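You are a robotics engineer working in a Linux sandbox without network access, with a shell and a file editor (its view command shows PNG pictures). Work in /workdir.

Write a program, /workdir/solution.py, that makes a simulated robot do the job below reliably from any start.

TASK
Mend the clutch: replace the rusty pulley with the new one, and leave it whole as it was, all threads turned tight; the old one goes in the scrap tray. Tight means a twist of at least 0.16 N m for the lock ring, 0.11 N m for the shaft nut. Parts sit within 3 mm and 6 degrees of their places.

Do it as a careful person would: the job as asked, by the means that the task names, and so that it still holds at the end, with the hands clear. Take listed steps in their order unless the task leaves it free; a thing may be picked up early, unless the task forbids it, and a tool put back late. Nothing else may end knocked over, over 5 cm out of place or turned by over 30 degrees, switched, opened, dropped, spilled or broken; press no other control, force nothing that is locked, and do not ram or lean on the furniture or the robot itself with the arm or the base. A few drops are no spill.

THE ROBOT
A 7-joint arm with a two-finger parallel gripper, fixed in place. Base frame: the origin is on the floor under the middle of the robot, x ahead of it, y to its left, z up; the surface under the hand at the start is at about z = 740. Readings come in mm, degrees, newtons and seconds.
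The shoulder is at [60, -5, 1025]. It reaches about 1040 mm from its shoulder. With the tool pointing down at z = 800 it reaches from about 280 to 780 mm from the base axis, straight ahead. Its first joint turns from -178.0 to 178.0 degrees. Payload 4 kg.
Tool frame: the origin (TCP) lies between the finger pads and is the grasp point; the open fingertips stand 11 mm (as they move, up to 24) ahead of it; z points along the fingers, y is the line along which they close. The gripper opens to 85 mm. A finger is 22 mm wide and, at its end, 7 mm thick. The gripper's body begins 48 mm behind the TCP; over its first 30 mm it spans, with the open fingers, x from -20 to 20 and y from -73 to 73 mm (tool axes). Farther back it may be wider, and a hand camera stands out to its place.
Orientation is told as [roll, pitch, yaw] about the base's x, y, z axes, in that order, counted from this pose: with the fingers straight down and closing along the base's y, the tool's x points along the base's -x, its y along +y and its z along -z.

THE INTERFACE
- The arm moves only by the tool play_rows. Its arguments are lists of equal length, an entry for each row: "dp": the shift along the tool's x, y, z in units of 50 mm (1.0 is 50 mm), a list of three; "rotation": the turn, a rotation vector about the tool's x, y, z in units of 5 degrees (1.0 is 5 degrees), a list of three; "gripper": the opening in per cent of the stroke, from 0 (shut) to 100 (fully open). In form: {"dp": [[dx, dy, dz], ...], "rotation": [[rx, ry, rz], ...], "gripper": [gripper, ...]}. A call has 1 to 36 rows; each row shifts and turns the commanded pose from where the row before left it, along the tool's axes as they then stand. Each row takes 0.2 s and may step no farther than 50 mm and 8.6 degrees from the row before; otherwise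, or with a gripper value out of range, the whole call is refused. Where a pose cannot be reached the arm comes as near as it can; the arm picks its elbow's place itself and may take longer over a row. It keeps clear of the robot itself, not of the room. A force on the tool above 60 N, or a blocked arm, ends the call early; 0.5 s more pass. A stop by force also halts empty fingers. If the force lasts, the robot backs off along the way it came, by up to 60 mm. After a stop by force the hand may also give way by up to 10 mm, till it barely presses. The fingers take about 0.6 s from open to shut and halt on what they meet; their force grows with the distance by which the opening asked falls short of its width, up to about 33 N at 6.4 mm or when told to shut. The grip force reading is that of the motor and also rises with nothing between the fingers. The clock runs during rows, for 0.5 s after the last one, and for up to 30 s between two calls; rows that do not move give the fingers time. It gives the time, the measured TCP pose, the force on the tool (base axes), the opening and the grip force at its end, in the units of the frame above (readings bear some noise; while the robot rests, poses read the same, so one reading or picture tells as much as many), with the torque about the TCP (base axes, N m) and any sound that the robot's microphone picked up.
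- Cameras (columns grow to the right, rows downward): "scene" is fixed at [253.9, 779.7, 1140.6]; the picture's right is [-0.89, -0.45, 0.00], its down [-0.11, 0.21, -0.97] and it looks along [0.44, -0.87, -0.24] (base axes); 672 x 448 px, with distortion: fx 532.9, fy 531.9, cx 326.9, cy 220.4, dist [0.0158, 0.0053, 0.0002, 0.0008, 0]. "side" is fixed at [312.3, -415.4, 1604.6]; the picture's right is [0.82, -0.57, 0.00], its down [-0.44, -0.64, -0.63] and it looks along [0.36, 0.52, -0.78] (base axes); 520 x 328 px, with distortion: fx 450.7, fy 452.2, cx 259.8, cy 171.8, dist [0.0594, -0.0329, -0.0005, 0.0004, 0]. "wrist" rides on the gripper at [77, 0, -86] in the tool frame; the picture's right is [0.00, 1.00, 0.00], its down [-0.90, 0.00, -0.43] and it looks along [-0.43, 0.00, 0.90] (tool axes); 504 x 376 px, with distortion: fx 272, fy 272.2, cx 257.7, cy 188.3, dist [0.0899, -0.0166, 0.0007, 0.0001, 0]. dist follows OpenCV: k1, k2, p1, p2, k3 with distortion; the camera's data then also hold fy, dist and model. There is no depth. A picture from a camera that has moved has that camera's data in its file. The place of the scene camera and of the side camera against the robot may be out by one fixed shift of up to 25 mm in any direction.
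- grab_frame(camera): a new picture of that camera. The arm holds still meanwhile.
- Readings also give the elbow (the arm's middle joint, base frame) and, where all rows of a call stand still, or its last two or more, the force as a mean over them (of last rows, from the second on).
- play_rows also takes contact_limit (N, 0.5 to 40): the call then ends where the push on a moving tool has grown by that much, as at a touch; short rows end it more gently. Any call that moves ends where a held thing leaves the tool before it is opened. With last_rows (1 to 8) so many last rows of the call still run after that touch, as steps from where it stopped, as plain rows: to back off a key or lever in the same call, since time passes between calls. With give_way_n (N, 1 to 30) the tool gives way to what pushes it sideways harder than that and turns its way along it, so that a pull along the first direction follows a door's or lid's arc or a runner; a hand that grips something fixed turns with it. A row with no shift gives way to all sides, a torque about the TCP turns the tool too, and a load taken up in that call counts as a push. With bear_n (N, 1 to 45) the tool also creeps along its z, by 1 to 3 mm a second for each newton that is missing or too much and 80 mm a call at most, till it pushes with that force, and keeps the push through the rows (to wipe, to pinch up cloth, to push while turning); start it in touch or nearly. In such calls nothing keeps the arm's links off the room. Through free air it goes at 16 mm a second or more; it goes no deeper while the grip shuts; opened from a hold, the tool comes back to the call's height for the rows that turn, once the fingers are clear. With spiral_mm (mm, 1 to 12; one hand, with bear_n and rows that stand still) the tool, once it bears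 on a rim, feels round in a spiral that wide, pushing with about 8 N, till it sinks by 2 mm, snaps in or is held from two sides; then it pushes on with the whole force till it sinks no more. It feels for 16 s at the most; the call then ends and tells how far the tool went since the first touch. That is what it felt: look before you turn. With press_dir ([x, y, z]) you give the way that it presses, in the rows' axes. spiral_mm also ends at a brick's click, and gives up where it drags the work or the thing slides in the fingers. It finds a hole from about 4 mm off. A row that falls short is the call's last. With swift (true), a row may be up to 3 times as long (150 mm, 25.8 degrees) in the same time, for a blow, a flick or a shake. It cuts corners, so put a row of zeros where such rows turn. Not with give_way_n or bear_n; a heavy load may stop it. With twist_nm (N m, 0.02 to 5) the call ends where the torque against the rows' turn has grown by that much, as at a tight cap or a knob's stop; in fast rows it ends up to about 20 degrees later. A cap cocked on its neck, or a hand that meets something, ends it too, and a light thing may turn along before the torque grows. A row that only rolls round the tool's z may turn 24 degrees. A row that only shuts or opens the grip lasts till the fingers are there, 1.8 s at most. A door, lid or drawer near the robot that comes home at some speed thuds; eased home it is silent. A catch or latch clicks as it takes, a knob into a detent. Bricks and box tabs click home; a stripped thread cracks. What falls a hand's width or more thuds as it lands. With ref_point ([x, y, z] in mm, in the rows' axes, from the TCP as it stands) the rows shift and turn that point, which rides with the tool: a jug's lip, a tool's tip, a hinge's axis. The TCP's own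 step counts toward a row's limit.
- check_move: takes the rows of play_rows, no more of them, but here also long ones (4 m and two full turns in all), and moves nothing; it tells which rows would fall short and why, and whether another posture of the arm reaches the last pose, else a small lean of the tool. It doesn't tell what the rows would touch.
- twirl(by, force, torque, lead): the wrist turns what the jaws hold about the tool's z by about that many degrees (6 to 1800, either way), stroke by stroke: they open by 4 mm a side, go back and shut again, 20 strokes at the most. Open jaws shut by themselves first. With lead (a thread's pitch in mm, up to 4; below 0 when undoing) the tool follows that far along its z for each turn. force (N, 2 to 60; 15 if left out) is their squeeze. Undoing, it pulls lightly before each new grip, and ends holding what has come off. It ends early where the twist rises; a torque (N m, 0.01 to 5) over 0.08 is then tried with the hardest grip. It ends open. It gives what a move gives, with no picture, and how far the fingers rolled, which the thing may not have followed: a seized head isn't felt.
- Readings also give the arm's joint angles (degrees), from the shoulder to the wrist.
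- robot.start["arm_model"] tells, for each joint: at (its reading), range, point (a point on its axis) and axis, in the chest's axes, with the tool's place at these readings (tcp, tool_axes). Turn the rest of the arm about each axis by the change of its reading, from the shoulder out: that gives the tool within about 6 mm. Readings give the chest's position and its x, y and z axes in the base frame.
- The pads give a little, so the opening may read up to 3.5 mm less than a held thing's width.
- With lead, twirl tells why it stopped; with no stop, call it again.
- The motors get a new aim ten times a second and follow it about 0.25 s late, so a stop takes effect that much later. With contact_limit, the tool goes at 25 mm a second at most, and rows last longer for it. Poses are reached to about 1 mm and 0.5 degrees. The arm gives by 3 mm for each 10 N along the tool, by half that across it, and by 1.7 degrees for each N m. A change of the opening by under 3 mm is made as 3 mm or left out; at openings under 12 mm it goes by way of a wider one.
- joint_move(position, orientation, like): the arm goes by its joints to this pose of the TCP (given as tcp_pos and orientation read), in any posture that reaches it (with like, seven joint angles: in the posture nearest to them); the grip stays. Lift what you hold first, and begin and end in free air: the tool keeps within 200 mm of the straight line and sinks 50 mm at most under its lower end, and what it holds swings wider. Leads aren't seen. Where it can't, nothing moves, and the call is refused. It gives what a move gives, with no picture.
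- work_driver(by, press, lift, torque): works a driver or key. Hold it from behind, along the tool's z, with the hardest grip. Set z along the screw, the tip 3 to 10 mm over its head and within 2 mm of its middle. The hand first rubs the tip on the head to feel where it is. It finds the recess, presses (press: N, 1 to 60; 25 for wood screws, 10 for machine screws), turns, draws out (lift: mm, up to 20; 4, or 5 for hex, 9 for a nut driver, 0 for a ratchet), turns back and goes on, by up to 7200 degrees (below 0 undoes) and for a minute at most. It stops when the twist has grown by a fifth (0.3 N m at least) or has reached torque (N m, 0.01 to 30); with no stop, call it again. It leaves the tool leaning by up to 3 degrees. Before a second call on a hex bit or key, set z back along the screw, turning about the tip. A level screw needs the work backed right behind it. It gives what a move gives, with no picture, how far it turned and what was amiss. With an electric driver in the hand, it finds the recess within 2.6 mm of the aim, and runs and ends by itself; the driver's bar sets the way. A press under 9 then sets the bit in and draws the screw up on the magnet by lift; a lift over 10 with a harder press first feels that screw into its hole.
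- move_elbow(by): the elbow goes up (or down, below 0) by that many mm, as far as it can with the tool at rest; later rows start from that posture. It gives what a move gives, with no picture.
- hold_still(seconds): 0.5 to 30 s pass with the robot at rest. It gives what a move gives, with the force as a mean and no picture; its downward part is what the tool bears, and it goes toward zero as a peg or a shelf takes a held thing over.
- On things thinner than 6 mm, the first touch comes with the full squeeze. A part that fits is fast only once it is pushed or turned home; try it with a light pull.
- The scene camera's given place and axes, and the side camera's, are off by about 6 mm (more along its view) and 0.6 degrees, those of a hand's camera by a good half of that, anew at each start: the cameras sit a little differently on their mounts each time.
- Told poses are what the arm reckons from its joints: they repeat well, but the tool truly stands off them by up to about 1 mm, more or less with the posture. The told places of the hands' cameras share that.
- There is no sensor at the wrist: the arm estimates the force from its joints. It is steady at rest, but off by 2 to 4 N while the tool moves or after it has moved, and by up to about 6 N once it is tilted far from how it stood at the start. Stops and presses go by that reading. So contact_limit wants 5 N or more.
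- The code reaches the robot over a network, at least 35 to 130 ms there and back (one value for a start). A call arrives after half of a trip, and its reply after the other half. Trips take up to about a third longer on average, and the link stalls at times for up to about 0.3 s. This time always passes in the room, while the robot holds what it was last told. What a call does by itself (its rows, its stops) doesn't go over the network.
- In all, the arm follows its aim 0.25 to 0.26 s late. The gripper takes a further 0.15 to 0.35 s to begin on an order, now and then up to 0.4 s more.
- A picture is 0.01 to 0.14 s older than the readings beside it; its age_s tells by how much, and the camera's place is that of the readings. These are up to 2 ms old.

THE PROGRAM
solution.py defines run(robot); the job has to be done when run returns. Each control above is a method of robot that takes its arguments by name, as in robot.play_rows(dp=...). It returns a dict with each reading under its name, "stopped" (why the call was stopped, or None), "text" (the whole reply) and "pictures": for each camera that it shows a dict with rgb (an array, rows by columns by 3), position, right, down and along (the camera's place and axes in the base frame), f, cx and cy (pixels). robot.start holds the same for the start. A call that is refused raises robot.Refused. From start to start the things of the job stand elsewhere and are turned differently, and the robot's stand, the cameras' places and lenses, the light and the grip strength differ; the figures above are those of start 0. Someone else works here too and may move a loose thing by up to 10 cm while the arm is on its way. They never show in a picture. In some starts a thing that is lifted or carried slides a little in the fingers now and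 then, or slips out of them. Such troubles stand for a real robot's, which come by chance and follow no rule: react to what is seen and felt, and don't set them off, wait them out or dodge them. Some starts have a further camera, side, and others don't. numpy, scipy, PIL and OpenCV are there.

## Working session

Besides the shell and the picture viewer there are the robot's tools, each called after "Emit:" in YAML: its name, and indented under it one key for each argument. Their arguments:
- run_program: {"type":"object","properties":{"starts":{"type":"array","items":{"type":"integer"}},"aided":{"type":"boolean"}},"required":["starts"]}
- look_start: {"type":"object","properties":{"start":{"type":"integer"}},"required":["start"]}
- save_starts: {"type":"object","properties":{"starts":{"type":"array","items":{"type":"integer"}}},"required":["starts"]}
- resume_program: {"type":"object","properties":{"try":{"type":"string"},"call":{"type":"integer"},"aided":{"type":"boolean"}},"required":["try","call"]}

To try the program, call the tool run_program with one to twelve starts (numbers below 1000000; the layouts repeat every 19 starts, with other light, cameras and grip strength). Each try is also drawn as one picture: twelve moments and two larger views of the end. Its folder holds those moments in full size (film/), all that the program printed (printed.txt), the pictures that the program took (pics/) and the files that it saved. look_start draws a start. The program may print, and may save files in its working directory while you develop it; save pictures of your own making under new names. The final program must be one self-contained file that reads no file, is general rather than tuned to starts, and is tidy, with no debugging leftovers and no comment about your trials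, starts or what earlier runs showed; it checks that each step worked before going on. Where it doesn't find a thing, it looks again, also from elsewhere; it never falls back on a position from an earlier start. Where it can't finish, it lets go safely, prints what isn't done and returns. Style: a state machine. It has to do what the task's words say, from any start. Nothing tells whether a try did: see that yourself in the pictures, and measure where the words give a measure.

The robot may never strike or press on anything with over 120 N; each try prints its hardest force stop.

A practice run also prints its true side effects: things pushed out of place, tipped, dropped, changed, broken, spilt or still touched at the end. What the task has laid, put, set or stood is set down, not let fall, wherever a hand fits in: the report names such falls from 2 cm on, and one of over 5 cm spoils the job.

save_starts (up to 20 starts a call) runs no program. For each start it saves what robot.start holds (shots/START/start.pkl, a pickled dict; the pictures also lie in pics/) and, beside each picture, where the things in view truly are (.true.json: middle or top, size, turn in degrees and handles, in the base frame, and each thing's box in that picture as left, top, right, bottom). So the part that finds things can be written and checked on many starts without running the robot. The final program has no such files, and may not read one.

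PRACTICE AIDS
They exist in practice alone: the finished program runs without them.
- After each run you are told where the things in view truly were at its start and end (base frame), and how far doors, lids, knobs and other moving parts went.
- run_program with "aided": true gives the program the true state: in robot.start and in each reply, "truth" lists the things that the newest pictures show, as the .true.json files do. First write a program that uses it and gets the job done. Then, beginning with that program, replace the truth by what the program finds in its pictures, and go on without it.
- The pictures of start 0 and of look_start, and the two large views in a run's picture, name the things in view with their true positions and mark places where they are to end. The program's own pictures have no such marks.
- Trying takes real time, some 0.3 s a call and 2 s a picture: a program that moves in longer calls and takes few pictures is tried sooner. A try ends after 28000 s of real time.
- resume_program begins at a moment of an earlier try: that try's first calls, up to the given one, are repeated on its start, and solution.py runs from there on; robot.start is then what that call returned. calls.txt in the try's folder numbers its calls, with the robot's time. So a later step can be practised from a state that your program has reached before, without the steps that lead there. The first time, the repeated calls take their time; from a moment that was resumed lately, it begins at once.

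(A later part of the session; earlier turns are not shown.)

View /tmp/v.png

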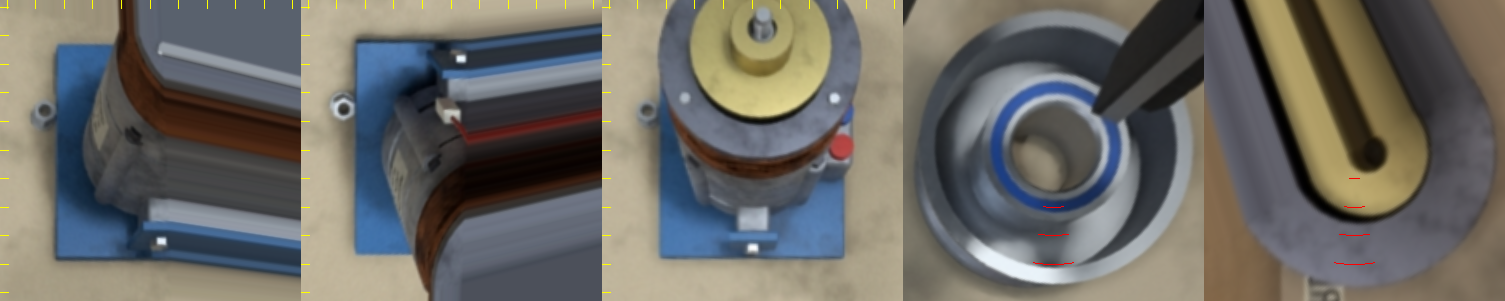

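```bash
cd /workdir; wc -l src/*.py; cat src/a_head.py; cat src/mk.py
```

```text
  175 src/a_head.py
  173 src/b_vision.py
  162 src/c_arm.py
  868 src/d_job.py
   86 src/debug.py
   12 src/mk.py
 1476 total
"""Mend the compressor clutch: strip it, swap the pulley and build it up again.

Lengths are in mm and angles in degrees, in the base frame. The place of a
round part is the middle of its underside.
"""
import itertools
import math
from collections import Counter
from dataclasses import dataclass, field

import cv2
import numpy as np
from scipy.spatial.transform import Rotation

UP = np.array([0.0, 0.0, 1.0])
LEVEL = np.eye(3)
MOST_SETBACKS = 7         # in one stage of the job

# The robot.
FINGERS_DOWN = np.diag([-1.0, 1.0, -1.0])
SHOULDER = np.array([60.0, 0.0, 1025.0])
ARM_SPAN = 718.0          # shoulder to wrist, with the elbow still a little bent
HAND_LENGTH = 309.5       # wrist to TCP
STROKE = 85.0
TABLE = 740.0
HOVER = 50.0              # the hand looks at a thing from this far over its grip
OVER_RIM = 42.0           # a pulley is carried into the tray this far over its floor
HAND_OUTLINE = np.array(  # in tool axes: camera, body, knuckles and fingertips
    [[x * a, y * b, z] for x, y, z in ((0, 48, -85), (34, 34, -85), (46, 0, -85), (46, 0, -130), (20, 68, -50),
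                                       (20, 0, -50), (11, 40, 0)) for a in (-1, 1) for b in (-1, 1)]
    + [[x, y, -86] for x in (70, 102) for y in (-22, 22)], float)

BOARD_FRONT = 160.0       # from the clutch to the near edge of the board that it stands on

# The clutch: heights above the seat of the pulley.
TABLE_TOP = -113.0
BOARD_TOP = -104.0
TRAY_FLOOR = -100.0
SHAFT_TIP = 63.0
CLEAR = 122.0             # with the TCP this high, the hand passes well over the shaft

# The pulley, and how it rests askew on the nose of the compressor.
RIM = 47.7
THICK = 26.0
PERCH_HEIGHT = 29.7
PERCH_TILT = 19.0

# Tints, as weights of the logarithms of red, green and blue.
YELLOW = np.array([0.5, 0.5, -1.0])
RED = np.array([1.0, -1.0, 0.0])


class Setback(Exception):
    """A step did not work."""


@dataclass(frozen=True)
class Looks:
    """How a round thing is known; circles are (radius, height above its place)."""
    edges: tuple              # the circles along which it shows an edge
    least_score: float
    tints: tuple = ()         # pairs of circle and tint
    least_tint: float = 0.0   # what these have to add up to


NUT_LOOKS = Looks(((4.0, 9.0), (7.4, 9.0), (9.0, 1.0)), 0.3)
RING_LOOKS = Looks(((15.0, 9.0), (20.7, 9.0)), 0.25, (((18.0, 9.0), YELLOW),), 0.25)
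PLATE_LOOKS = Looks(((47.1, 4.0), (31.9, 12.7), (14.0, 27.0)), 0.2,
                    (((24.0, 12.7), YELLOW), ((41.0, 4.0), -YELLOW)), 0.3)
PULLEY_EDGES = tuple((radius, THICK) for radius in (15.2, 18.9, 22.6, 47.4))
NEW_LOOKS = Looks(PULLEY_EDGES, 0.3, (((20.7, THICK), -YELLOW), ((35.0, THICK), -RED)))
RUSTY_LOOKS = Looks(PULLEY_EDGES, 0.25, (((35.0, THICK), RED), ((20.7, THICK), -RED)), 0.15)
NOSE_LOOKS = Looks(((41.0, 16.0), (29.0, 16.0), (15.0, 32.0)), 0.35)


@dataclass(eq=False)
class Part:
    name: str
    looks: Looks
    seat: float               # height of its place on the clutch
    height: float
    width: float              # opening of the jaws that hold it
    depth: float              # TCP above its place when it is held
    shelf: float = 0.0        # height at which the open fingertips land on it or beside it
    aside: float = 0.0        # its axis from the TCP, along the tool's y
    pitch: float = 0.0
    turns: float = 0.0        # from the start of its thread to its seat
    tight: float = 0.0        # the twist that it has to hold, in N m
    undone: float = 0.0       # the turns by which it stands off its seat
    place: np.ndarray = None  # where it lies; None while it is on the clutch
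    yaw: float = 180.0        # of the hand that takes it or lays it down
    skew: float = 0.0         # of the fingers against its axis, about the line along which they close
    error: np.ndarray = field(default_factory=lambda: np.zeros(3))  # of the camera on it, in tool axes

    @property
    def radius(self):
        return max(radius for radius, _ in self.looks.edges)

    @property
    def level(self):
        """The height at which it stands on the clutch."""
        return self.seat + self.undone * self.pitch

    def plain_yaw(self, place):
        """A pulley is held by the wall nearest to the robot, anything else with the jaws across."""
        return bearing(place) + 270 if self.aside else 180.0


def sin(angle):
    return math.sin(math.radians(angle))


def cos(angle):
    return math.cos(math.radians(angle))


def heading(angle):
    return np.array([cos(angle), sin(angle), 0.0])


def turn(axis, angle):
    return Rotation.from_rotvec(np.asarray(axis) * math.radians(angle)).as_matrix()


def bearing(point, origin=SHOULDER):
    """The direction in which a point lies."""
    return math.degrees(math.atan2(point[1] - origin[1], point[0] - origin[0]))


def apart(a, b):
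    return float(np.linalg.norm((a - b)[:2]))


def upright(yaw):
    return turn(UP, yaw) @ FINGERS_DOWN


def yaw_of(rot):
    return math.degrees(math.atan2(-rot[1, 0], -rot[0, 0])) % 360


def wrist_yaw(yaw, point):
    """A yaw at a point, counted as the wrist has it: its stop lies at the point's bearing."""
    return bearing(point) + (yaw - bearing(point)) % 360


def lean(direction, angle):
    """The turn that swings the fingertips of an upright hand toward a direction."""
    return turn(heading(direction - 90), angle)


def in_reach(pos, rot, slack=5.0):
    return np.linalg.norm(pos - HAND_LENGTH * rot[:, 2] - SHOULDER) <= ARM_SPAN + slack


def drawn_in(pos, rot):
    """A pose, drawn toward the robot as far as the arm needs it."""
    while not in_reach(pos, rot) and apart(pos, SHOULDER) > 300:
        pos = pos - 5 * heading(bearing(pos))
    return pos, rot


def lean_to_reach(point, rot=FINGERS_DOWN):
    """The least outward lean with which the hand gets to a point."""
    for angle in range(30):
        swing = lean(bearing(point), angle)
        if in_reach(point, swing @ rot, 0):
            break
    return swing


def tip_ahead(width):
    """How far the fingertips stand ahead of the TCP at an opening."""
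    return 24.0 - 53.6 * (1 - math.sqrt(1 - ((width / 2 - 5.2) / 57) ** 2))

import sys, re, base64
src = ''.join(open(f'/workdir/src/{f}.py').read() for f in ('a_head', 'b_vision', 'c_arm', 'd_job'))
if 'final' in sys.argv:
    src = ''.join(l for l in src.splitlines(True) if not l.lstrip().startswith('#D '))
else:
    src = re.sub(r'(?m)^(\s*)#D ', r'\1', src) + open('/workdir/src/debug.py').read()
    for a in sys.argv[1:]:
        if a.endswith('.pkl'): src += f"\nD.SAVED = {base64.b64encode(open(a,'rb').read())!r}\n"
        if a.startswith('drop'): src += f"\nD.DROP = {a[4:]}\n"
        if a == 'nohook': src += "\nD.HOOK = False\n"
        if a.endswith('.py'): src += open(a).read()
open('/workdir/solution.py', 'w').write(src); compile(src, 's', 'exec')
```

```bash
cd /workdir; cat src/b_vision.py; cat src/c_arm.py
```

```text
# ---------------------------------------------------------------- seeing

def grid(middle, half, pixel, frame=LEVEL):
    y, x = np.mgrid[-half:half + 1, -half:half + 1] * pixel
    return middle + x[..., None] * frame[:, 0] + y[..., None] * frame[:, 1]


def project(picture, points):
    """Where points show in a picture, as column + 1j * row, and whether they are in view."""
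    rays = points - picture["position"]
    far = np.maximum(rays @ picture["along"], 1.0)
    u, v = rays @ picture["right"] / far, rays @ picture["down"] / far
    k1, k2, p1, p2, k3 = picture.get("dist", [0.0] * 5)
    r2 = np.minimum(u * u + v * v, 3.0)
    radial = 1 + r2 * (k1 + r2 * (k2 + r2 * k3))
    column = picture["cx"] + picture["f"] * (u * radial + 2 * p1 * u * v + p2 * (r2 + 2 * u * u))
    row = picture["cy"] + picture.get("fy", picture["f"]) * (v * radial + p1 * (r2 + 2 * v * v) + 2 * p2 * u * v)
    rows, columns = picture["log"].shape[:2]
    return column + 1j * row, (r2 < 3) & (column > 1) & (column < columns - 2) & (row > 1) & (row < rows - 2)


def sample(image, pixels):
    return cv2.remap(image, pixels.real.astype(np.float32), pixels.imag.astype(np.float32), cv2.INTER_LINEAR,
                     borderMode=cv2.BORDER_REPLICATE)


def plan_view(picture, middle, half, pixel, frame=LEVEL):
    """A square of a plane, redrawn as if seen from straight above, and what of it is in view."""
    pixels, seen = project(picture, grid(middle, half, pixel, frame))
    return sample(picture["log"], pixels), seen


def fit_scores(picture, looks, middle, half, pixel, frame):
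    """For each place round the middle, how well a thing there fits the picture (up to 1)."""
    blur = np.linalg.norm(middle - picture["position"]) / picture["f"]
    spread = max(0.6 * pixel, 0.4 * blur)

    def survey(circle):
        radius, height = circle
        margin = int((radius + 3 * spread) / pixel) + 2
        view, seen = plan_view(picture, middle + height * frame[:, 2], half + margin, pixel, frame)
        y, x = np.mgrid[-margin:margin + 1, -margin:margin + 1] * pixel
        band = np.exp(-0.5 * ((np.hypot(x, y) - radius) / spread) ** 2)
        return view, seen, band / band.sum(), 2 * np.arctan2(y, x)

    def along(field, band):
        margin = len(band) // 2
        return cv2.filter2D(field, -1, band)[margin:-margin, margin:-margin]

    edge = tint = 0.0
    for circle in looks.edges:
        view, seen, band, doubled = survey(circle)
        gy, gx = np.gradient(cv2.GaussianBlur(view, (0, 0), 0.7), pixel / blur, axis=(0, 1))
        xx, yy, xy = (gx * gx).mean(2), (gy * gy).mean(2), (gx * gy).mean(2)
        weight = seen / (xx + yy + 0.07 ** 2)
        edge += along((xx - yy) * weight, band * np.cos(doubled)) + along(2 * xy * weight, band * np.sin(doubled))
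    for circle, weights in looks.tints:
        view, _, band, _ = survey(circle)
        tint += along(view @ weights, band)
    return edge / len(looks.edges) * (tint >= looks.least_tint)


def find_round(picture, looks, near, within, frame=LEVEL, allowed=None):
    """The best fitting place within a distance of a guess, in the guess's plane, and its score."""
    blur = np.linalg.norm(near - picture["position"]) / picture["f"]
    for pixel in (blur, 0.5 * blur):
        half = int(within / pixel) + 1
        places = grid(near, half, pixel, frame)
        scores = fit_scores(picture, looks, near, half, pixel, frame) * (allowed(places) if allowed else 1)
        near, within = places[np.unravel_index(scores.argmax(), scores.shape)], 2.5 * pixel
    return near, float(scores.max())


def find_in_depth(picture, looks, near, within, depth, frame=LEVEL):
    """Like find_round, but it also tries places nearer to the camera and farther from it."""
    ray = (near - picture["position"]) / np.linalg.norm(near - picture["position"])
    for steps, within in ((np.arange(-depth, depth + 0.1, 2.0), within), (np.arange(-1.5, 1.6, 0.5), 1.0)):
        near, score = max((find_round(picture, looks, near + ray * step, within, frame) for step in steps),
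                          key=lambda fit: fit[1])
    return near, score


def edge_field(picture, blur):
    """The direction across the edges of a picture, doubled, as two channels; flat places come to zero."""
    gy, gx = np.gradient(picture["log"], axis=(0, 1))
    doubled = ((gx + 1j * gy) ** 2).mean(2) / ((gx * gx + gy * gy).mean(2) + 0.07 ** 2)
    return cv2.GaussianBlur(np.dstack([doubled.real, doubled.imag]).astype(np.float32), (0, 0), blur)


def pose_scores(picture, edges, looks, places, axes):
    """How well a thing fits the picture in each of many poses (up to 1)."""
    first = np.cross([0.0, 1.0, 0.0], axes)
    first /= np.linalg.norm(first, axis=1, keepdims=True)
    angles = np.linspace(0, 2 * np.pi, 24, endpoint=False)[:, None]
    spokes = np.cos(angles) * first[:, None] + np.sin(angles) * np.cross(axes, first)[:, None]

    def outline(circle):
        return project(picture, (places + circle[1] * axes)[:, None] + circle[0] * spokes)

    edge = tint = 0.0
    for circle in looks.edges:
        pixels, seen = outline(circle)
        tangent = np.roll(pixels, 1, 1) - np.roll(pixels, -1, 1)
        across = -(tangent / (np.abs(tangent) + 1e-6)) ** 2
        found = sample(edges, pixels)
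        edge += (seen * (found[..., 0] * across.real + found[..., 1] * across.imag)).mean(1)
    for circle, weights in looks.tints:
        tint += sample(picture["log"], outline(circle)[0]).mean(1) @ weights
    return edge / len(looks.edges) * np.where(tint >= looks.least_tint, 1.0, 0.5)


def find_pose(pictures, looks, near, within):
    """The place in a box, the low side and the tilt that best fit several pictures, and their score."""
    random = np.random.default_rng(0)
    limits = np.array([*within, 0.5, 0.5])
    poses = random.uniform(-1, 1, (60000, 5)) * limits
    poses[:, 3:] *= random.uniform(0, 1, (len(poses), 1)) ** 2
    for blur, spread, kept in ((4, 3, 1000), (3, 2.5, 500), (2, 1.5, 200), (2, 1.2, 100), (1, 0.7, 50), (1, 0.5, 20),
                               (0.5, 0.3, 10), (0.5, 0.15, 5), (0.5, 0, 1)):
        axes = np.column_stack([poses[:, 3:], np.ones(len(poses))])
        axes /= np.linalg.norm(axes, axis=1, keepdims=True)
        scores = np.zeros(len(poses))
        for picture in pictures:
            edges = edge_field(picture, blur)
            for batch in np.array_split(np.arange(len(poses)), 12):
                scores[batch] += pose_scores(picture, edges, looks, near + poses[batch, :3], axes[batch])
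        best = poses[np.argsort(-scores)[:kept]]
        jitter = random.normal(0, spread, (10 * kept + 1000, 5)) * [1, 1, 1, 0.04, 0.04]
        poses = np.concatenate([best, np.clip(np.resize(best, jitter.shape) + jitter, -limits, limits)])
    x, y, z, east, north = best[0]
    return (near + [x, y, z], math.degrees(math.atan2(north, east)), math.degrees(math.atan(math.hypot(east, north))),
            float(scores.max()) / len(pictures))


def rivet_angle(picture, place):
    """The direction of one of the three rivets of the drive plate."""
    angles = np.radians(np.arange(0, 360, 2.0))
    spokes = np.stack([np.cos(angles), np.sin(angles), 0 * angles], 1)
    pixels, _ = project(picture, place + 5 * UP + np.arange(38, 43.1)[:, None, None] * spokes)
    brightness = sample(picture["log"], pixels).mean((0, 2)).reshape(3, -1).sum(0)
    return 2.0 * np.argmax(brightness + np.roll(brightness, 1) + np.roll(brightness, -1))


def find_tray(picture, near, within):
    """The middle of a red square of the tray's size, or None."""
    pixel = 2.0
    half = int((within + 110) / pixel)
    view, seen = plan_view(picture, near + 10 * UP, half, pixel)
    red = seen & (view[..., 0] - view[..., 1] > 0.62) & (view[..., 1] - view[..., 2] < 0.3)
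    red = cv2.morphologyEx(red.astype(np.uint8), cv2.MORPH_OPEN, np.ones((3, 3), np.uint8))
    best, best_fill = None, 0.85
    for outline in cv2.findContours(red, cv2.RETR_EXTERNAL, cv2.CHAIN_APPROX_SIMPLE)[0]:
        (x, y), sides, _ = cv2.minAreaRect(outline)
        if 135 < min(sides) * pixel and max(sides) * pixel < 180:
            fill = cv2.contourArea(cv2.convexHull(outline)) / (sides[0] * sides[1])
            if fill > best_fill:
                best, best_fill = near + pixel * np.array([x - half, y - half, 0.0]), fill
    return best


def is_bare(picture, spot, half):
    """Whether a square of the table is in view and of one tint all over."""
    view, seen = plan_view(picture, spot, int(half / 2), 2.0)
    tints = cv2.GaussianBlur(view, (0, 0), 1.5) @ np.stack([YELLOW, RED], 1)
    return bool(seen.all() and np.abs(tints - np.median(tints, axis=(0, 1))).max() < 0.17)


def prepared(picture, shift):
    """A picture with its camera's place put right, and its colours made fit for comparing."""
    log = np.log(picture["rgb"].astype(np.float32) + 20)
    return dict(picture, position=np.asarray(picture["position"]) + shift, log=cv2.GaussianBlur(log, (0, 0), 0.6))


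# ---------------------------------------------------------------- moving

class Arm:
    """Moves the hand through poses and keeps the latest readings."""

    def __init__(self, robot):
        self.robot = robot
        self.note(robot.start)
        self.aim = self.pos, self.rot
        self.opening = min(self.width, STROKE)
        self.camera_shift = np.zeros(3)

    def note(self, reply):
        self.reply = reply
        self.pos = np.array(reply["tcp_pos"], float)
        self.rot = Rotation.from_euler("xyz", reply["orientation"], degrees=True).as_matrix() @ FINGERS_DOWN
        self.width = reply["gripper_width"]
        self.stopped = reply["stopped"] or ""

    @property
    def yaw(self):
        """The hand's yaw, counted on past a full turn as the wrist has it."""
        wrist = self.reply["joint angles"][6] + bearing(self.pos) + 180
        return wrist + (yaw_of(self.rot) - wrist + 180) % 360 - 180

    def look(self):
        picture = self.robot.grab_frame(camera="wrist")["pictures"]["wrist"]
        #D D.keep(picture, self)
        return prepared(picture, self.rot @ self.camera_shift)

    def follow(self, poses, openings=None, step=25.0, swing=8.0, rest=0, **options):
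        """Runs through poses (position, axes); tells whether it got to the last one unstopped."""
        pos, rot = self.aim
        rows = []
        for (goal, goal_rot), opening in zip(poses, openings or [self.opening] * len(poses)):
            twist = Rotation.from_matrix(rot.T @ goal_rot).as_rotvec()
            count = max(1, math.ceil(max(np.linalg.norm(goal - pos) / step, np.degrees(np.linalg.norm(twist)) / swing)))
            for i in range(count):
                axes = rot @ Rotation.from_rotvec(twist * i / count).as_matrix()
                rows.append(((axes.T @ (goal - pos) / count / 50).tolist(), (np.degrees(twist) / count / 5).tolist(),
                             float(np.clip(100 * opening / STROKE, 0, 100))))
            pos, rot, self.opening = goal, goal_rot, opening
        rows += [([0, 0, 0], [0, 0, 0], rows[-1][2])] * rest
        for first in range(0, len(rows), 36):
            shifts, turns, grips = (list(column) for column in zip(*rows[first:first + 36]))
            self.note(self.robot.play_rows(dp=shifts, rotation=turns, gripper=grips, **options))
            if self.stopped:
                #D "force on the tool changed" in self.stopped or print("   stop:", self.stopped[:60], self.pos)
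                self.aim = self.pos, self.rot
                return False
        self.aim = pos, rot
        return True

    def move(self, *poses, opening=None, step=25.0):
        """Goes through free air, and takes up the drift between the aim and the readings."""
        openings = None if opening is None else [opening] * len(poses)
        for _ in range(2):
            if not self.follow(poses, openings, step, rest=1):
                raise Setback("the hand was stopped on its way")
            poses = poses[-1:]
            goal, goal_rot = poses[0]
            miss = Rotation.from_matrix(self.rot @ goal_rot.T).as_rotvec()
            if np.linalg.norm(self.pos - goal) < 4 and np.degrees(np.linalg.norm(miss)) < 2:
                self.aim = (goal + self.pos) / 2, Rotation.from_rotvec(miss / 2).as_matrix() @ goal_rot
                return
            self.aim = self.pos, self.rot
        raise Setback("the hand does not get to its goal")

    def shift(self, by, **options):
        return self.follow([(self.aim[0] + by, self.aim[1])], **options)

    def roll(self, angle, rise=0.0, **options):
        """Turns the upright hand, clockwise from above for a positive angle."""
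        pos, rot = self.aim
        return self.follow([(pos + share * rise * UP, turn(UP, -share * angle) @ rot) for share in (0.5, 1)], **options)

    def grip(self, opening):
        self.follow([self.aim], [opening], rest=2)

    def feel_to(self, height, limit=6.0):
        """Sinks or rises to a height unless it twice meets something; tells whether it met anything."""
        pos, rot = self.aim
        touched = None
        for _ in range(5):
            if self.follow([(np.array([pos[0], pos[1], height]), rot)], step=2.0, contact_limit=limit):
                return False
            self.aim = np.array([pos[0], pos[1], self.pos[2]]), rot
            if touched is not None and abs(touched - self.pos[2]) < 0.8:
                break
            touched = self.pos[2]
        return True

    def feel_in(self, force, width):
        """Bears down and feels round for the hole."""
        self.follow([self.aim], rest=3, bear_n=force, spiral_mm=width)
        self.aim = self.pos, self.rot

    def twirl(self, **options):
        self.note(self.robot.twirl(**options))
        self.aim = self.pos, self.rot
        self.opening = 0.0 if self.reply["gripper_force"] > 5 else self.width
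        #D print("   twirl", options, self.pos, round(self.yaw), self.width, self.reply.get("fingers rolled"), self.stopped[:90])
        return abs(self.reply.get("fingers rolled") or 0.0)

    def unwind(self, pos, rot):
        """Goes to a pose by the joints, into the plain posture with the elbow up."""
        angles = Rotation.from_matrix(rot @ FINGERS_DOWN).as_euler("xyz", degrees=True)
        like = [bearing(pos), 40, 0, 65, 0, 75, (angles[2] - bearing(pos)) % 360 - 180]
        self.note(self.robot.joint_move(position=pos.tolist(), orientation=angles.tolist(), like=like))
        self.aim = self.pos, self.rot
        if self.stopped:
            raise Setback("the arm was stopped on its way")
        self.aim = pos, rot


class Hook:
    """Steers the hand from one side of the compressor by the tip of its lower finger.

    The tip stands `out` from the axis and `up` from the pulley's seat; the fingers
    point toward the heading `side`, downward by `slope`, and are `gap` apart.
    """

    def __init__(self, arm, axis, **stance):
        self.arm, self.axis, self.stance = arm, axis, stance

    def pose(self, out, up, slope, side, gap):
        rot = lean(side, 90 - slope) @ upright(side + 90)
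        return self.axis - out * heading(side) + up * UP - rot @ [0, gap / 2, tip_ahead(gap)], rot

    def plan(self, rows, **stance):
        """The stances on the way to a new one, row by row."""
        old, self.stance = self.stance, {**self.stance, **stance}
        return [{key: old[key] + (self.stance[key] - old[key]) * i / rows for key in old} for i in range(1, rows + 1)]

    def run(self, steps, rest=0, grip=None):
        """Runs through stances; grip is an opening, None to keep it, or "gap" to follow the gap."""
        openings = [step["gap"] if grip == "gap" else self.arm.opening if grip is None else grip for step in steps]
        self.arm.follow([self.pose(**step) for step in steps], openings, rest=rest)
        #D D.hook(self)

    def to(self, rows, rest=0, grip=None, **stance):
        self.run(self.plan(rows, **stance), rest, grip)

    @property
    def slope(self):
        return -math.degrees(math.asin(self.arm.rot[2, 2]))

    @property
    def tip(self):
        """Where the tip is, as (out, up)."""
        arm = self.arm
        tip = arm.pos + arm.rot @ [0, arm.width / 2, tip_ahead(arm.width)] - self.axis
        return -tip @ heading(self.stance["side"]), tip[2]

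    def at_rim(self, place, frame, bite, gap=THICK):
        """The pose in which the fingers reach `bite` over the near rim of a pulley."""
        side = self.stance["side"]
        rot = frame @ lean(side, 90) @ upright(side + 90)
        tip = place - frame @ ((RIM - bite) * heading(side) + (gap - THICK) / 2 * UP)
        return tip - rot @ [0, gap / 2, tip_ahead(gap)], rot
```

```bash
cd /workdir; sed -n 1,450p src/d_job.py
```

```text
# ---------------------------------------------------------------- the job

class Job:
    """The states of the repair, and the skills that they share."""

    def __init__(self, robot):
        self.arm = Arm(robot)
        self.nut = Part("shaft nut", NUT_LOOKS, seat=54.0, height=9.0, width=14.1, depth=26.0,
                        pitch=1.25, turns=6.0, tight=0.11)
        self.plate = Part("drive plate", PLATE_LOOKS, seat=26.7, height=27.0, width=28.1, depth=38.0, shelf=12.7)
        self.ring = Part("lock ring", RING_LOOKS, seat=26.0, height=9.0, width=42.2, depth=24.0,
                         pitch=1.5, turns=3.0, tight=0.16)
        self.rusty = Part("rusty pulley", RUSTY_LOOKS, seat=0.0, height=THICK, width=37.2, depth=35.0, aside=29.3)
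        self.new = Part("new pulley", NEW_LOOKS, seat=0.0, height=THICK, width=37.2, depth=35.0, aside=29.3)
        self.nose = Part("bare nose", NOSE_LOOKS, seat=0.0, height=SHAFT_TIP, width=30.0, depth=0.0)
        self.held = None
        self.axis = None          # the middle of the pulley's seat
        self.tray = None
        self.rivets = None        # how the drive plate stood at first
        self.spots = {}           # where the parts wait
        self.spare_spots = []
        self.stages = {           # the states from which work starts anew after a setback
            self.survey: (None, "finding the clutch"),
            self.remove_nut: (self.nut, "taking off the shaft nut"),
            self.remove_plate: (self.plate, "taking off the drive plate"),
            self.remove_ring: (self.ring, "taking off the lock ring"),
            self.loosen_pulley: (self.rusty, "putting the rusty pulley in the scrap tray"),
            self.fetch_pulley: (self.new, "fitting the new pulley"),
            self.fit_ring: (self.ring, "screwing the lock ring tight"),
            self.fit_plate: (self.plate, "fitting the drive plate"),
            self.fit_nut: (self.nut, "screwing the shaft nut tight"),
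            self.inspect: (self.rusty, "the last check"),
        }
        self.stage = self.survey

    # ---- getting about

    @property
    def side(self):
        """The heading along which the arm can point the fingers level at the clutch."""
        return bearing(self.axis) + 65

    @property
    def low_side(self):
        """The heading toward which a pulley leans when it rests askew on the nose."""
        return bearing(self.axis) + 100

    def gate(self, point):
        """Where the way to or from a point comes to the height that clears the clutch."""
        away = (point - self.axis) * [1, 1, 0]
        gate = self.axis + away * min(1.0, 150 / max(np.linalg.norm(away), 1.0))
        gate[2] = max(point[2], self.axis[2] + (SHAFT_TIP + self.held.depth + 15 if self.held else CLEAR))
        return drawn_in(gate, FINGERS_DOWN)[0]

    def travel(self, pos, rot, opening=None):
        arm = self.arm
        way = [(pos, rot)]
        spin = wrist_yaw(yaw_of(rot), pos) - arm.yaw
        over = apart(arm.pos, pos) > 25 or abs(spin) > 20 and 40 < apart(pos, self.axis) < 200
        if over or abs(spin) > 120:
            start, end = (self.gate(arm.pos), self.gate(pos)) if over else (arm.pos, pos)
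            way[:0] = [(start + (end - start) * share, upright(arm.yaw + spin * share)) for share in (0, 0.5, 1)]
        arm.move(*way, opening=opening)
        self.check_held()

    def holds(self, part):
        return abs(self.arm.width - part.width) < 3

    def check_held(self):
        if self.held and not self.holds(self.held):
            raise Setback(f"the {self.held.name} has left the hand")

    def overview(self, point, height):
        """A picture of a place on the table from above."""
        self.travel(*drawn_in(point + [-0.14 * height, 0, height], lean(0, 12) @ upright(180)), STROKE)
        return self.arm.look()

    # ---- loose parts

    def find_loose(self, picture, part, near, within):
        """Like find_round, but only where a part can lie: off the compressor and before the leaflet."""
        def allowed(places):
            away = places - self.axis
            return (np.hypot(away[..., 0], away[..., 1]) > RIM - 3 + part.radius) & (away[..., 0] < 150)

        return find_round(picture, part.looks, near, within, allowed=allowed)

    def grip_pose(self, part, place, frame=LEVEL):
        """The pose of the hand that holds a part; it leans outward where the arm is too short."""
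        plain, ahead, shift = frame @ upright(part.yaw), tip_ahead(part.width), 11 * sin(part.skew)
        rot = plain @ turn([0, 1, 0], -part.skew)
        pos = place - plain @ [shift, part.aside, part.depth - ahead + shift] - ahead * rot[:, 2]
        foot = place - plain @ [0, part.aside + part.width / 2, 0]
        swing = lean_to_reach(pos + HOVER * UP, rot)
        return foot + swing @ (pos - foot), swing @ rot

    def choose_grip(self, part, place, yaw, frame=LEVEL, skews=(0, 12, 25, 35)):
        """Settles on a yaw and a skew that keep the hand off the compressor and the wrist off its stop."""
        for skew, change in itertools.product(skews, (0, 180, *range(15, 360, 15))):
            part.yaw, part.skew = yaw + change, skew
            pos, rot = self.grip_pose(part, place, frame)
            x, y, z = (pos + HAND_OUTLINE @ rot.T - self.axis).T
            if 12 < (part.yaw - bearing(pos)) % 360 < 348 and np.all((np.hypot(x, y) > RIM + 10) | (z > 42)):
                return pos, rot
        raise Setback(f"the hand has no room at the {part.name}")

    def see(self, part, within):
        """Where the camera, from close by, puts a loose part; None if it is not there."""
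        place, score = self.find_loose(self.arm.look(), part, part.place, within)
        #D print("   see", part.name, place, round(score, 2))
        return place if score > part.looks.least_score else None

    def hover(self, part, change):
        """Comes over a loose part and follows it till it lies still."""
        for _ in range(8):
            pos, rot = self.choose_grip(part, part.place, part.plain_yaw(part.place) + change)
            self.travel(pos + HOVER * UP, rot, part.width + 16)
            place = self.see(part, 45)
            if place is None:
                raise Setback(f"the {part.name} is not where it was")
            place -= (rot @ part.error) * [1, 1, 0]
            moved, part.place = apart(place, part.place), place
            if moved < 2.5:
                return
        raise Setback(f"the {part.name} is not found lying still")

    def pick(self, part):
        """Lands the open fingertips beside a loose part, grips and lifts it; tells whether it sits squarely."""
        arm = self.arm
        for change in (0, 0, 0, 60, -60):
            self.hover(part, change)
            pos, rot = self.grip_pose(part, part.place)
            toe = (rot @ [11, -arm.width / 2, tip_ahead(arm.width)])[2]
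            landing = part.place[2] + part.shelf - toe
            arm.move((np.array([pos[0], pos[1], landing + part.height - part.shelf + 5]), rot), step=10)
            arm.feel_to(landing - 14)
            error = arm.pos[2] - landing
            #D print("   landing error", round(error, 1))
            if -3 < error < 7:
                spare = part.depth - tip_ahead(part.width) - part.shelf
                arm.move((pos + (error if error < 3 else max(error - spare + 0.7, 0)) * UP, rot), step=5)
                self.take(part)
                arm.shift(15 * UP, step=4)
                arm.shift((HOVER - 15) * UP, step=10)
                self.check_held()
                return error < 3 and not part.skew
            if TABLE_TOP - 4 < part.place[2] + error - self.axis[2] < TRAY_FLOOR + 7:
                part.place = part.place + error * UP
            arm.move((pos + HOVER * UP, rot))
        raise Setback(f"the fingers do not get round the {part.name}")

    def take(self, part):
        self.arm.grip(0)
        #D print("   take", part.name, self.arm.pos, self.arm.width, self.arm.reply["gripper_force"])
        if not self.holds(part):
            raise Setback(f"the {part.name} is not gripped")
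        self.held = part
        #D D.taken(self)

    def let_go(self, by=12):
        #D D.armed = None
        self.arm.grip(self.held.width + by)
        self.held.skew, self.held = 0.0, None

    def lay(self, part, place, way_in=None):
        """Sets the held part down, and sees where it lies; from a way in, it is carried there low."""
        arm, was_centred = self.arm, part.place is None
        pos, rot = self.choose_grip(part, place, part.plain_yaw(place), skews=[part.skew])
        if way_in is None:
            self.travel(pos + HOVER * UP, rot)
        else:
            self.travel(pos + way_in - place + OVER_RIM * UP, rot)
            arm.move((pos + OVER_RIM * UP, rot))
        arm.move((pos + 14 * UP, rot), step=10)
        landed = arm.feel_to(pos[2] - 10)
        self.check_held()
        #D print("   lay error", round(arm.pos[2] - pos[2], 1))
        if not landed or arm.pos[2] > pos[2] + 13:
            self.spare_spots.append(self.spots[part])
            self.spots[part] = self.spare_spots.pop(0)
            raise Setback(f"the {part.name} finds no footing")
        part.place = place + (arm.pos - pos) * [1, 1, 0]
        self.let_go()
        arm.move((pos + HOVER * UP, rot), step=10)
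        seen = self.see(part, 20)
        if seen is None:
            raise Setback(f"the {part.name} does not lie where it was laid")
        if was_centred and apart(seen, part.place) < 2.5:
            part.error = rot.T @ (seen - part.place)
        else:
            part.place = seen

    def park(self, part):
        """Sees to it that a part which is off the clutch lies on its spot."""
        if not self.held and apart(part.place, self.spots[part]) > 30:
            self.pick(part)
        if self.held:
            self.lay(part, self.spots[part])

    def has_slid(self, part):
        """Whether the held part no longer sits in the hand as it was taken."""
        expected = self.arm.pos + self.arm.rot @ [0, part.aside, part.depth]
        place, score = find_round(self.arm.look(), part.looks, expected, 10)
        #D print("   in hand", part.name, self.arm.rot.T @ (place - expected), round(score, 2))
        return score < 0.7 * part.looks.least_score or apart(place, expected) > 3.5

    # ---- parts on the clutch

    def on_axis(self, height, yaw=180.0):
        return self.axis + height * UP, upright(yaw)

    def recentre(self, part):
        """Looks at the uppermost part on the clutch, and follows the axis if it has moved."""
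        for _ in range(4):
            self.travel(*self.on_axis(part.seat + part.height + 60), STROKE)
            place, score = find_round(self.arm.look(), part.looks, self.axis + part.level * UP, 110)
            #D print("   recentre", part.name, place, round(score, 2))
            if score < part.looks.least_score:
                return False
            moved = apart(place, self.axis)
            if moved > 1:
                self.axis = place - part.level * UP
            if moved < 4:
                return True
        return False

    def top_height(self, height, opening, yaw=180.0):
        """Feels with the fingertips for a top that should stand at a height; tells where it does."""
        arm = self.arm
        pos, rot = self.on_axis(height + tip_ahead(opening), yaw)
        self.travel(pos + 45 * UP, rot, opening)
        arm.move((pos + 12 * UP, rot), step=10)
        arm.feel_to(pos[2] - 16)
        found = arm.pos[2] - tip_ahead(opening) - self.axis[2]
        arm.shift(20 * UP, step=10)
        #D print("   top", height, round(found, 1))
        return found

    def surround(self, part):
        """Brings the open fingers to either side of a part on the clutch."""
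        pos, rot = self.on_axis(part.level + part.depth)
        self.travel(pos + 32 * UP, rot, part.width + 16)
        self.arm.move((pos + 14 * UP, rot), step=10)
        if self.arm.feel_to(pos[2]) and self.arm.pos[2] > pos[2] + 2.5:
            raise Setback(f"the fingers do not get round the {part.name}")
        if part is self.nut:
            self.face_flats()

    def is_fast(self):
        """Tries what the jaws hold with a light pull."""
        arm = self.arm
        before = arm.aim
        start = arm.pos[2]
        pulled = arm.follow([(np.array([*before[0][:2], start + 8]), before[1])], step=2, rest=1)
        fast = pulled and arm.pos[2] < start + 3.5
        #D print("   pull", round(arm.pos[2] - start, 1), arm.reply["force"])
        if fast:
            arm.follow([before], step=3)
        self.check_held()
        return fast

    def face_flats(self):
        """Turns the hand till its open jaws face two flats of the nut."""
        arm = self.arm
        for _ in range(5):
            arm.grip(0)
            faced = arm.width < self.nut.width + 0.8
            arm.grip(self.nut.width + 10)
            if faced:
                return
            arm.roll(-13)

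    def rewind(self, part):
        """Centres the open fingers on a part on its thread, with room for the wrist to turn."""
        self.arm.grip(part.width + 10)
        self.travel(*self.on_axis(part.level + part.depth, bearing(self.axis) + 80 + (self.arm.yaw - bearing(self.axis) - 80) % 60))

    def unscrew(self, part):
        """Twirls a part up its thread, and does the last turn stroke by stroke, trying it with a pull."""
        arm = self.arm
        self.surround(part)
        while part.undone < part.turns - 1.4 and "come off" not in arm.stopped:
            if part.undone:
                self.rewind(part)
            by = 360 * min(2, round(part.turns - 0.8 - part.undone))
            part.undone += max(arm.twirl(by=-by, force=20, lead=-part.pitch), 180) / 360
        for _ in range(round(2 * part.turns) + 2):
            if "come off" in arm.stopped:
                self.take(part)
            else:
                self.rewind(part)
                self.take(part)
                arm.roll(-200, rise=0.55 * part.pitch)
                part.undone = min(part.undone + 0.55, part.turns)
            if not self.is_fast():
                self.draw_off(part)
                return
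            self.let_go(10)
        raise Setback(f"the {part.name} does not come off")

    def draw_off(self, part):
        met = self.arm.feel_to(self.axis[2] + SHAFT_TIP + part.depth + 10, limit=14)
        self.check_held()
        if met:
            raise Setback(f"the {part.name} hangs on the shaft")

    def bring(self, part, pos, rot):
        """Fetches a loose part and holds it at a pose; one that sits askew in the fingers is taken anew."""
        for _ in range(4):
            if self.pick(part):
                self.travel(pos, rot)
                if not self.has_slid(part):
                    return
            self.lay(part, self.spots[part])
        raise Setback(f"the {part.name} keeps sliding in the fingers")

    def start_thread(self, part):
        arm = self.arm
        self.bring(part, *self.on_axis(SHAFT_TIP + part.depth + 14))
        part.undone = part.turns
        pos, rot = self.on_axis(part.level + part.depth)
        arm.move((pos + 10 * UP, rot), step=8)
        for attempt in range(3):
            arm.feel_to(pos[2] - 8)
            self.check_held()
            #D print("   thread met", arm.pos - pos)
            if attempt or arm.pos[2] > pos[2] + 2.5:
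                arm.feel_in(6, 3)
            arm.shift(-3 * UP, step=1.5)
            arm.roll(120)
            if self.is_fast():
                self.let_go(10)
                part.place, part.undone = None, part.turns - 0.33
                return
            arm.move((pos + 8 * UP, rot))
        raise Setback(f"the {part.name} does not take its thread")

    def run_down(self, part):
        """Turns a started part down to its seat and tightens it."""
        arm = self.arm
        for _ in range(3):
            self.surround(part)
            for _ in range(5):
                turned = arm.twirl(by=720, force=20, lead=part.pitch, torque=1.3 * part.tight)
                seated, part.undone = "twist" in arm.stopped, max(part.undone - turned / 360, 0)
                self.rewind(part)
                if seated:
                    break
            twist = self.tighten(part)
            arm.move(self.on_axis(part.seat + part.depth + 30), opening=part.width + 10, step=10)
            top = part.seat + part.height
            gap = self.top_height(top, max(part.width - 12, 10.4)) - top
            if twist >= 1.4 * part.tight and abs(gap) < 1.5:
                print(f"The {part.name} is down and holds a twist of {twist:.2f} N m.")
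                part.undone = 0.0
                return
            if not -1.5 < gap < part.turns * part.pitch + 1.5:
                break
            part.undone = max(gap, 0) / part.pitch
        raise Setback(f"the {part.name} does not get tight")

    def tighten(self, part):
        """Turns on in small steps; gives the most twist that the thread held at rest."""
        arm = self.arm
        most = 0.0
        for _ in range(7):
            arm.grip(0)
            arm.roll(5 if part is self.nut else 8, swing=2, rest=2)
            loaded = arm.reply["ft_torque"][2]
            #D w = arm.width
            arm.grip(part.width + 10)
            most = max(most, loaded - arm.reply["ft_torque"][2])
            #D print("   twist", round(loaded - arm.reply["ft_torque"][2], 2), round(arm.yaw, 1), w, D.truth(part.name))
            if most >= 1.9 * part.tight:
                break
        return most

    # ---- the pulleys

    def perch(self, away=0.0, height=PERCH_HEIGHT, tilt=PERCH_TILT, turned=0.0):
        """Place and axes of a leaning pulley over the nose."""
        side = self.low_side + turned
        return self.axis + away * heading(side) + height * UP, lean(side, -tilt)

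    def by_wall(self, part, place, frame, turned=0.0):
        """The pose of the hand that holds a pulley by its low wall, one finger in its bore."""
        rot = frame @ upright(self.low_side + turned + 90)
        return place - rot @ [0, part.aside, part.depth], rot

    def find_perched(self, part):
        """Where the pulley is if it rests askew on the nose, else None."""
        place, frame = self.perch()
        pos, rot = self.by_wall(part, place, frame)
        self.travel(pos - 50 * rot[:, 2], rot, part.width + 7)
        picture = self.arm.look()
        found, score = find_round(picture, part.looks, place, 6, frame)
        _, seated = find_round(picture, part.looks, self.axis, 6)
        #D print("   perched", part.name, frame.T @ (found - place), round(score, 2), round(seated, 2))
        return found if score > max(part.looks.least_score, seated) else None

    def unperch(self, part, place, tilt=PERCH_TILT, turned=0.0):
        """Takes a leaning pulley by its wall, lifts it off the nose and levels it on its way up the shaft."""
        arm = self.arm
        pos, rot = self.by_wall(part, place, self.perch(tilt=tilt, turned=turned)[1], turned)
        beside = pos - 1.5 * rot[:, 1]
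        self.travel(beside - 50 * rot[:, 2], rot, part.width + 7)
        arm.move((beside - 22 * rot[:, 2], rot), step=10)
        arm.follow([(beside, rot)], step=2, contact_limit=7)
        #D print("   bore", rot.T @ (arm.pos - pos), arm.reply["force"])
        if np.linalg.norm(arm.pos - pos) > 9.5:
            raise Setback("the finger does not get into the bore")
        arm.follow([(pos, rot)], [part.width + 2], step=1)
        self.take(part)
        way = [self.by_wall(part, *self.perch(*pose, turned), turned) for pose in ((3, 50, 14), (6, 75, 0))]
        if not arm.follow([(pos + 15 * UP, rot)] + way, step=2.5, swing=2):
            raise Setback(f"the {part.name} does not come off the shaft")
        self.check_held()

    def look_at_tray(self):
        """Finds the tray anew, and tells whether the rusty pulley lies in it."""
        for height in (300, 370):
            picture = self.overview(self.tray, height)
            tray = find_tray(picture, self.tray, 150)
            if tray is not None:
                self.tray = tray
                place, score = find_round(picture, RUSTY_LOOKS, tray, 45)
                #D print("   in tray", tray, place - tray, round(score, 2))
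                return score > RUSTY_LOOKS.least_score and apart(place, tray) < 27
        raise Setback("the scrap tray is nowhere to be seen")

    def scrap(self):
        """Sees to it that the rusty pulley, held or loose, gets into the tray."""
        for _ in range(4):
            if self.held:
                way_in = self.tray + [-135, 0, 0] + 0.6 * (self.axis - self.tray) * [1, 1, 0]
                self.lay(self.rusty, self.tray + 5 * heading(bearing(self.tray)), way_in)
            if self.look_at_tray():
                return
            self.pick(self.rusty)
        raise Setback("the rusty pulley does not get into the tray")

    def hook_from(self, **stance):
        hook = Hook(self.arm, self.axis, side=self.side, **stance)
        self.travel(*self.on_axis(CLEAR + 10, self.side + 90))
        self.arm.unwind(self.axis - 110 * heading(self.side) + (CLEAR + 20) * UP, upright(self.side + 90))
        self.arm.move(hook.pose(**hook.stance), opening=stance["gap"])
        return hook

    def back_out(self):
```

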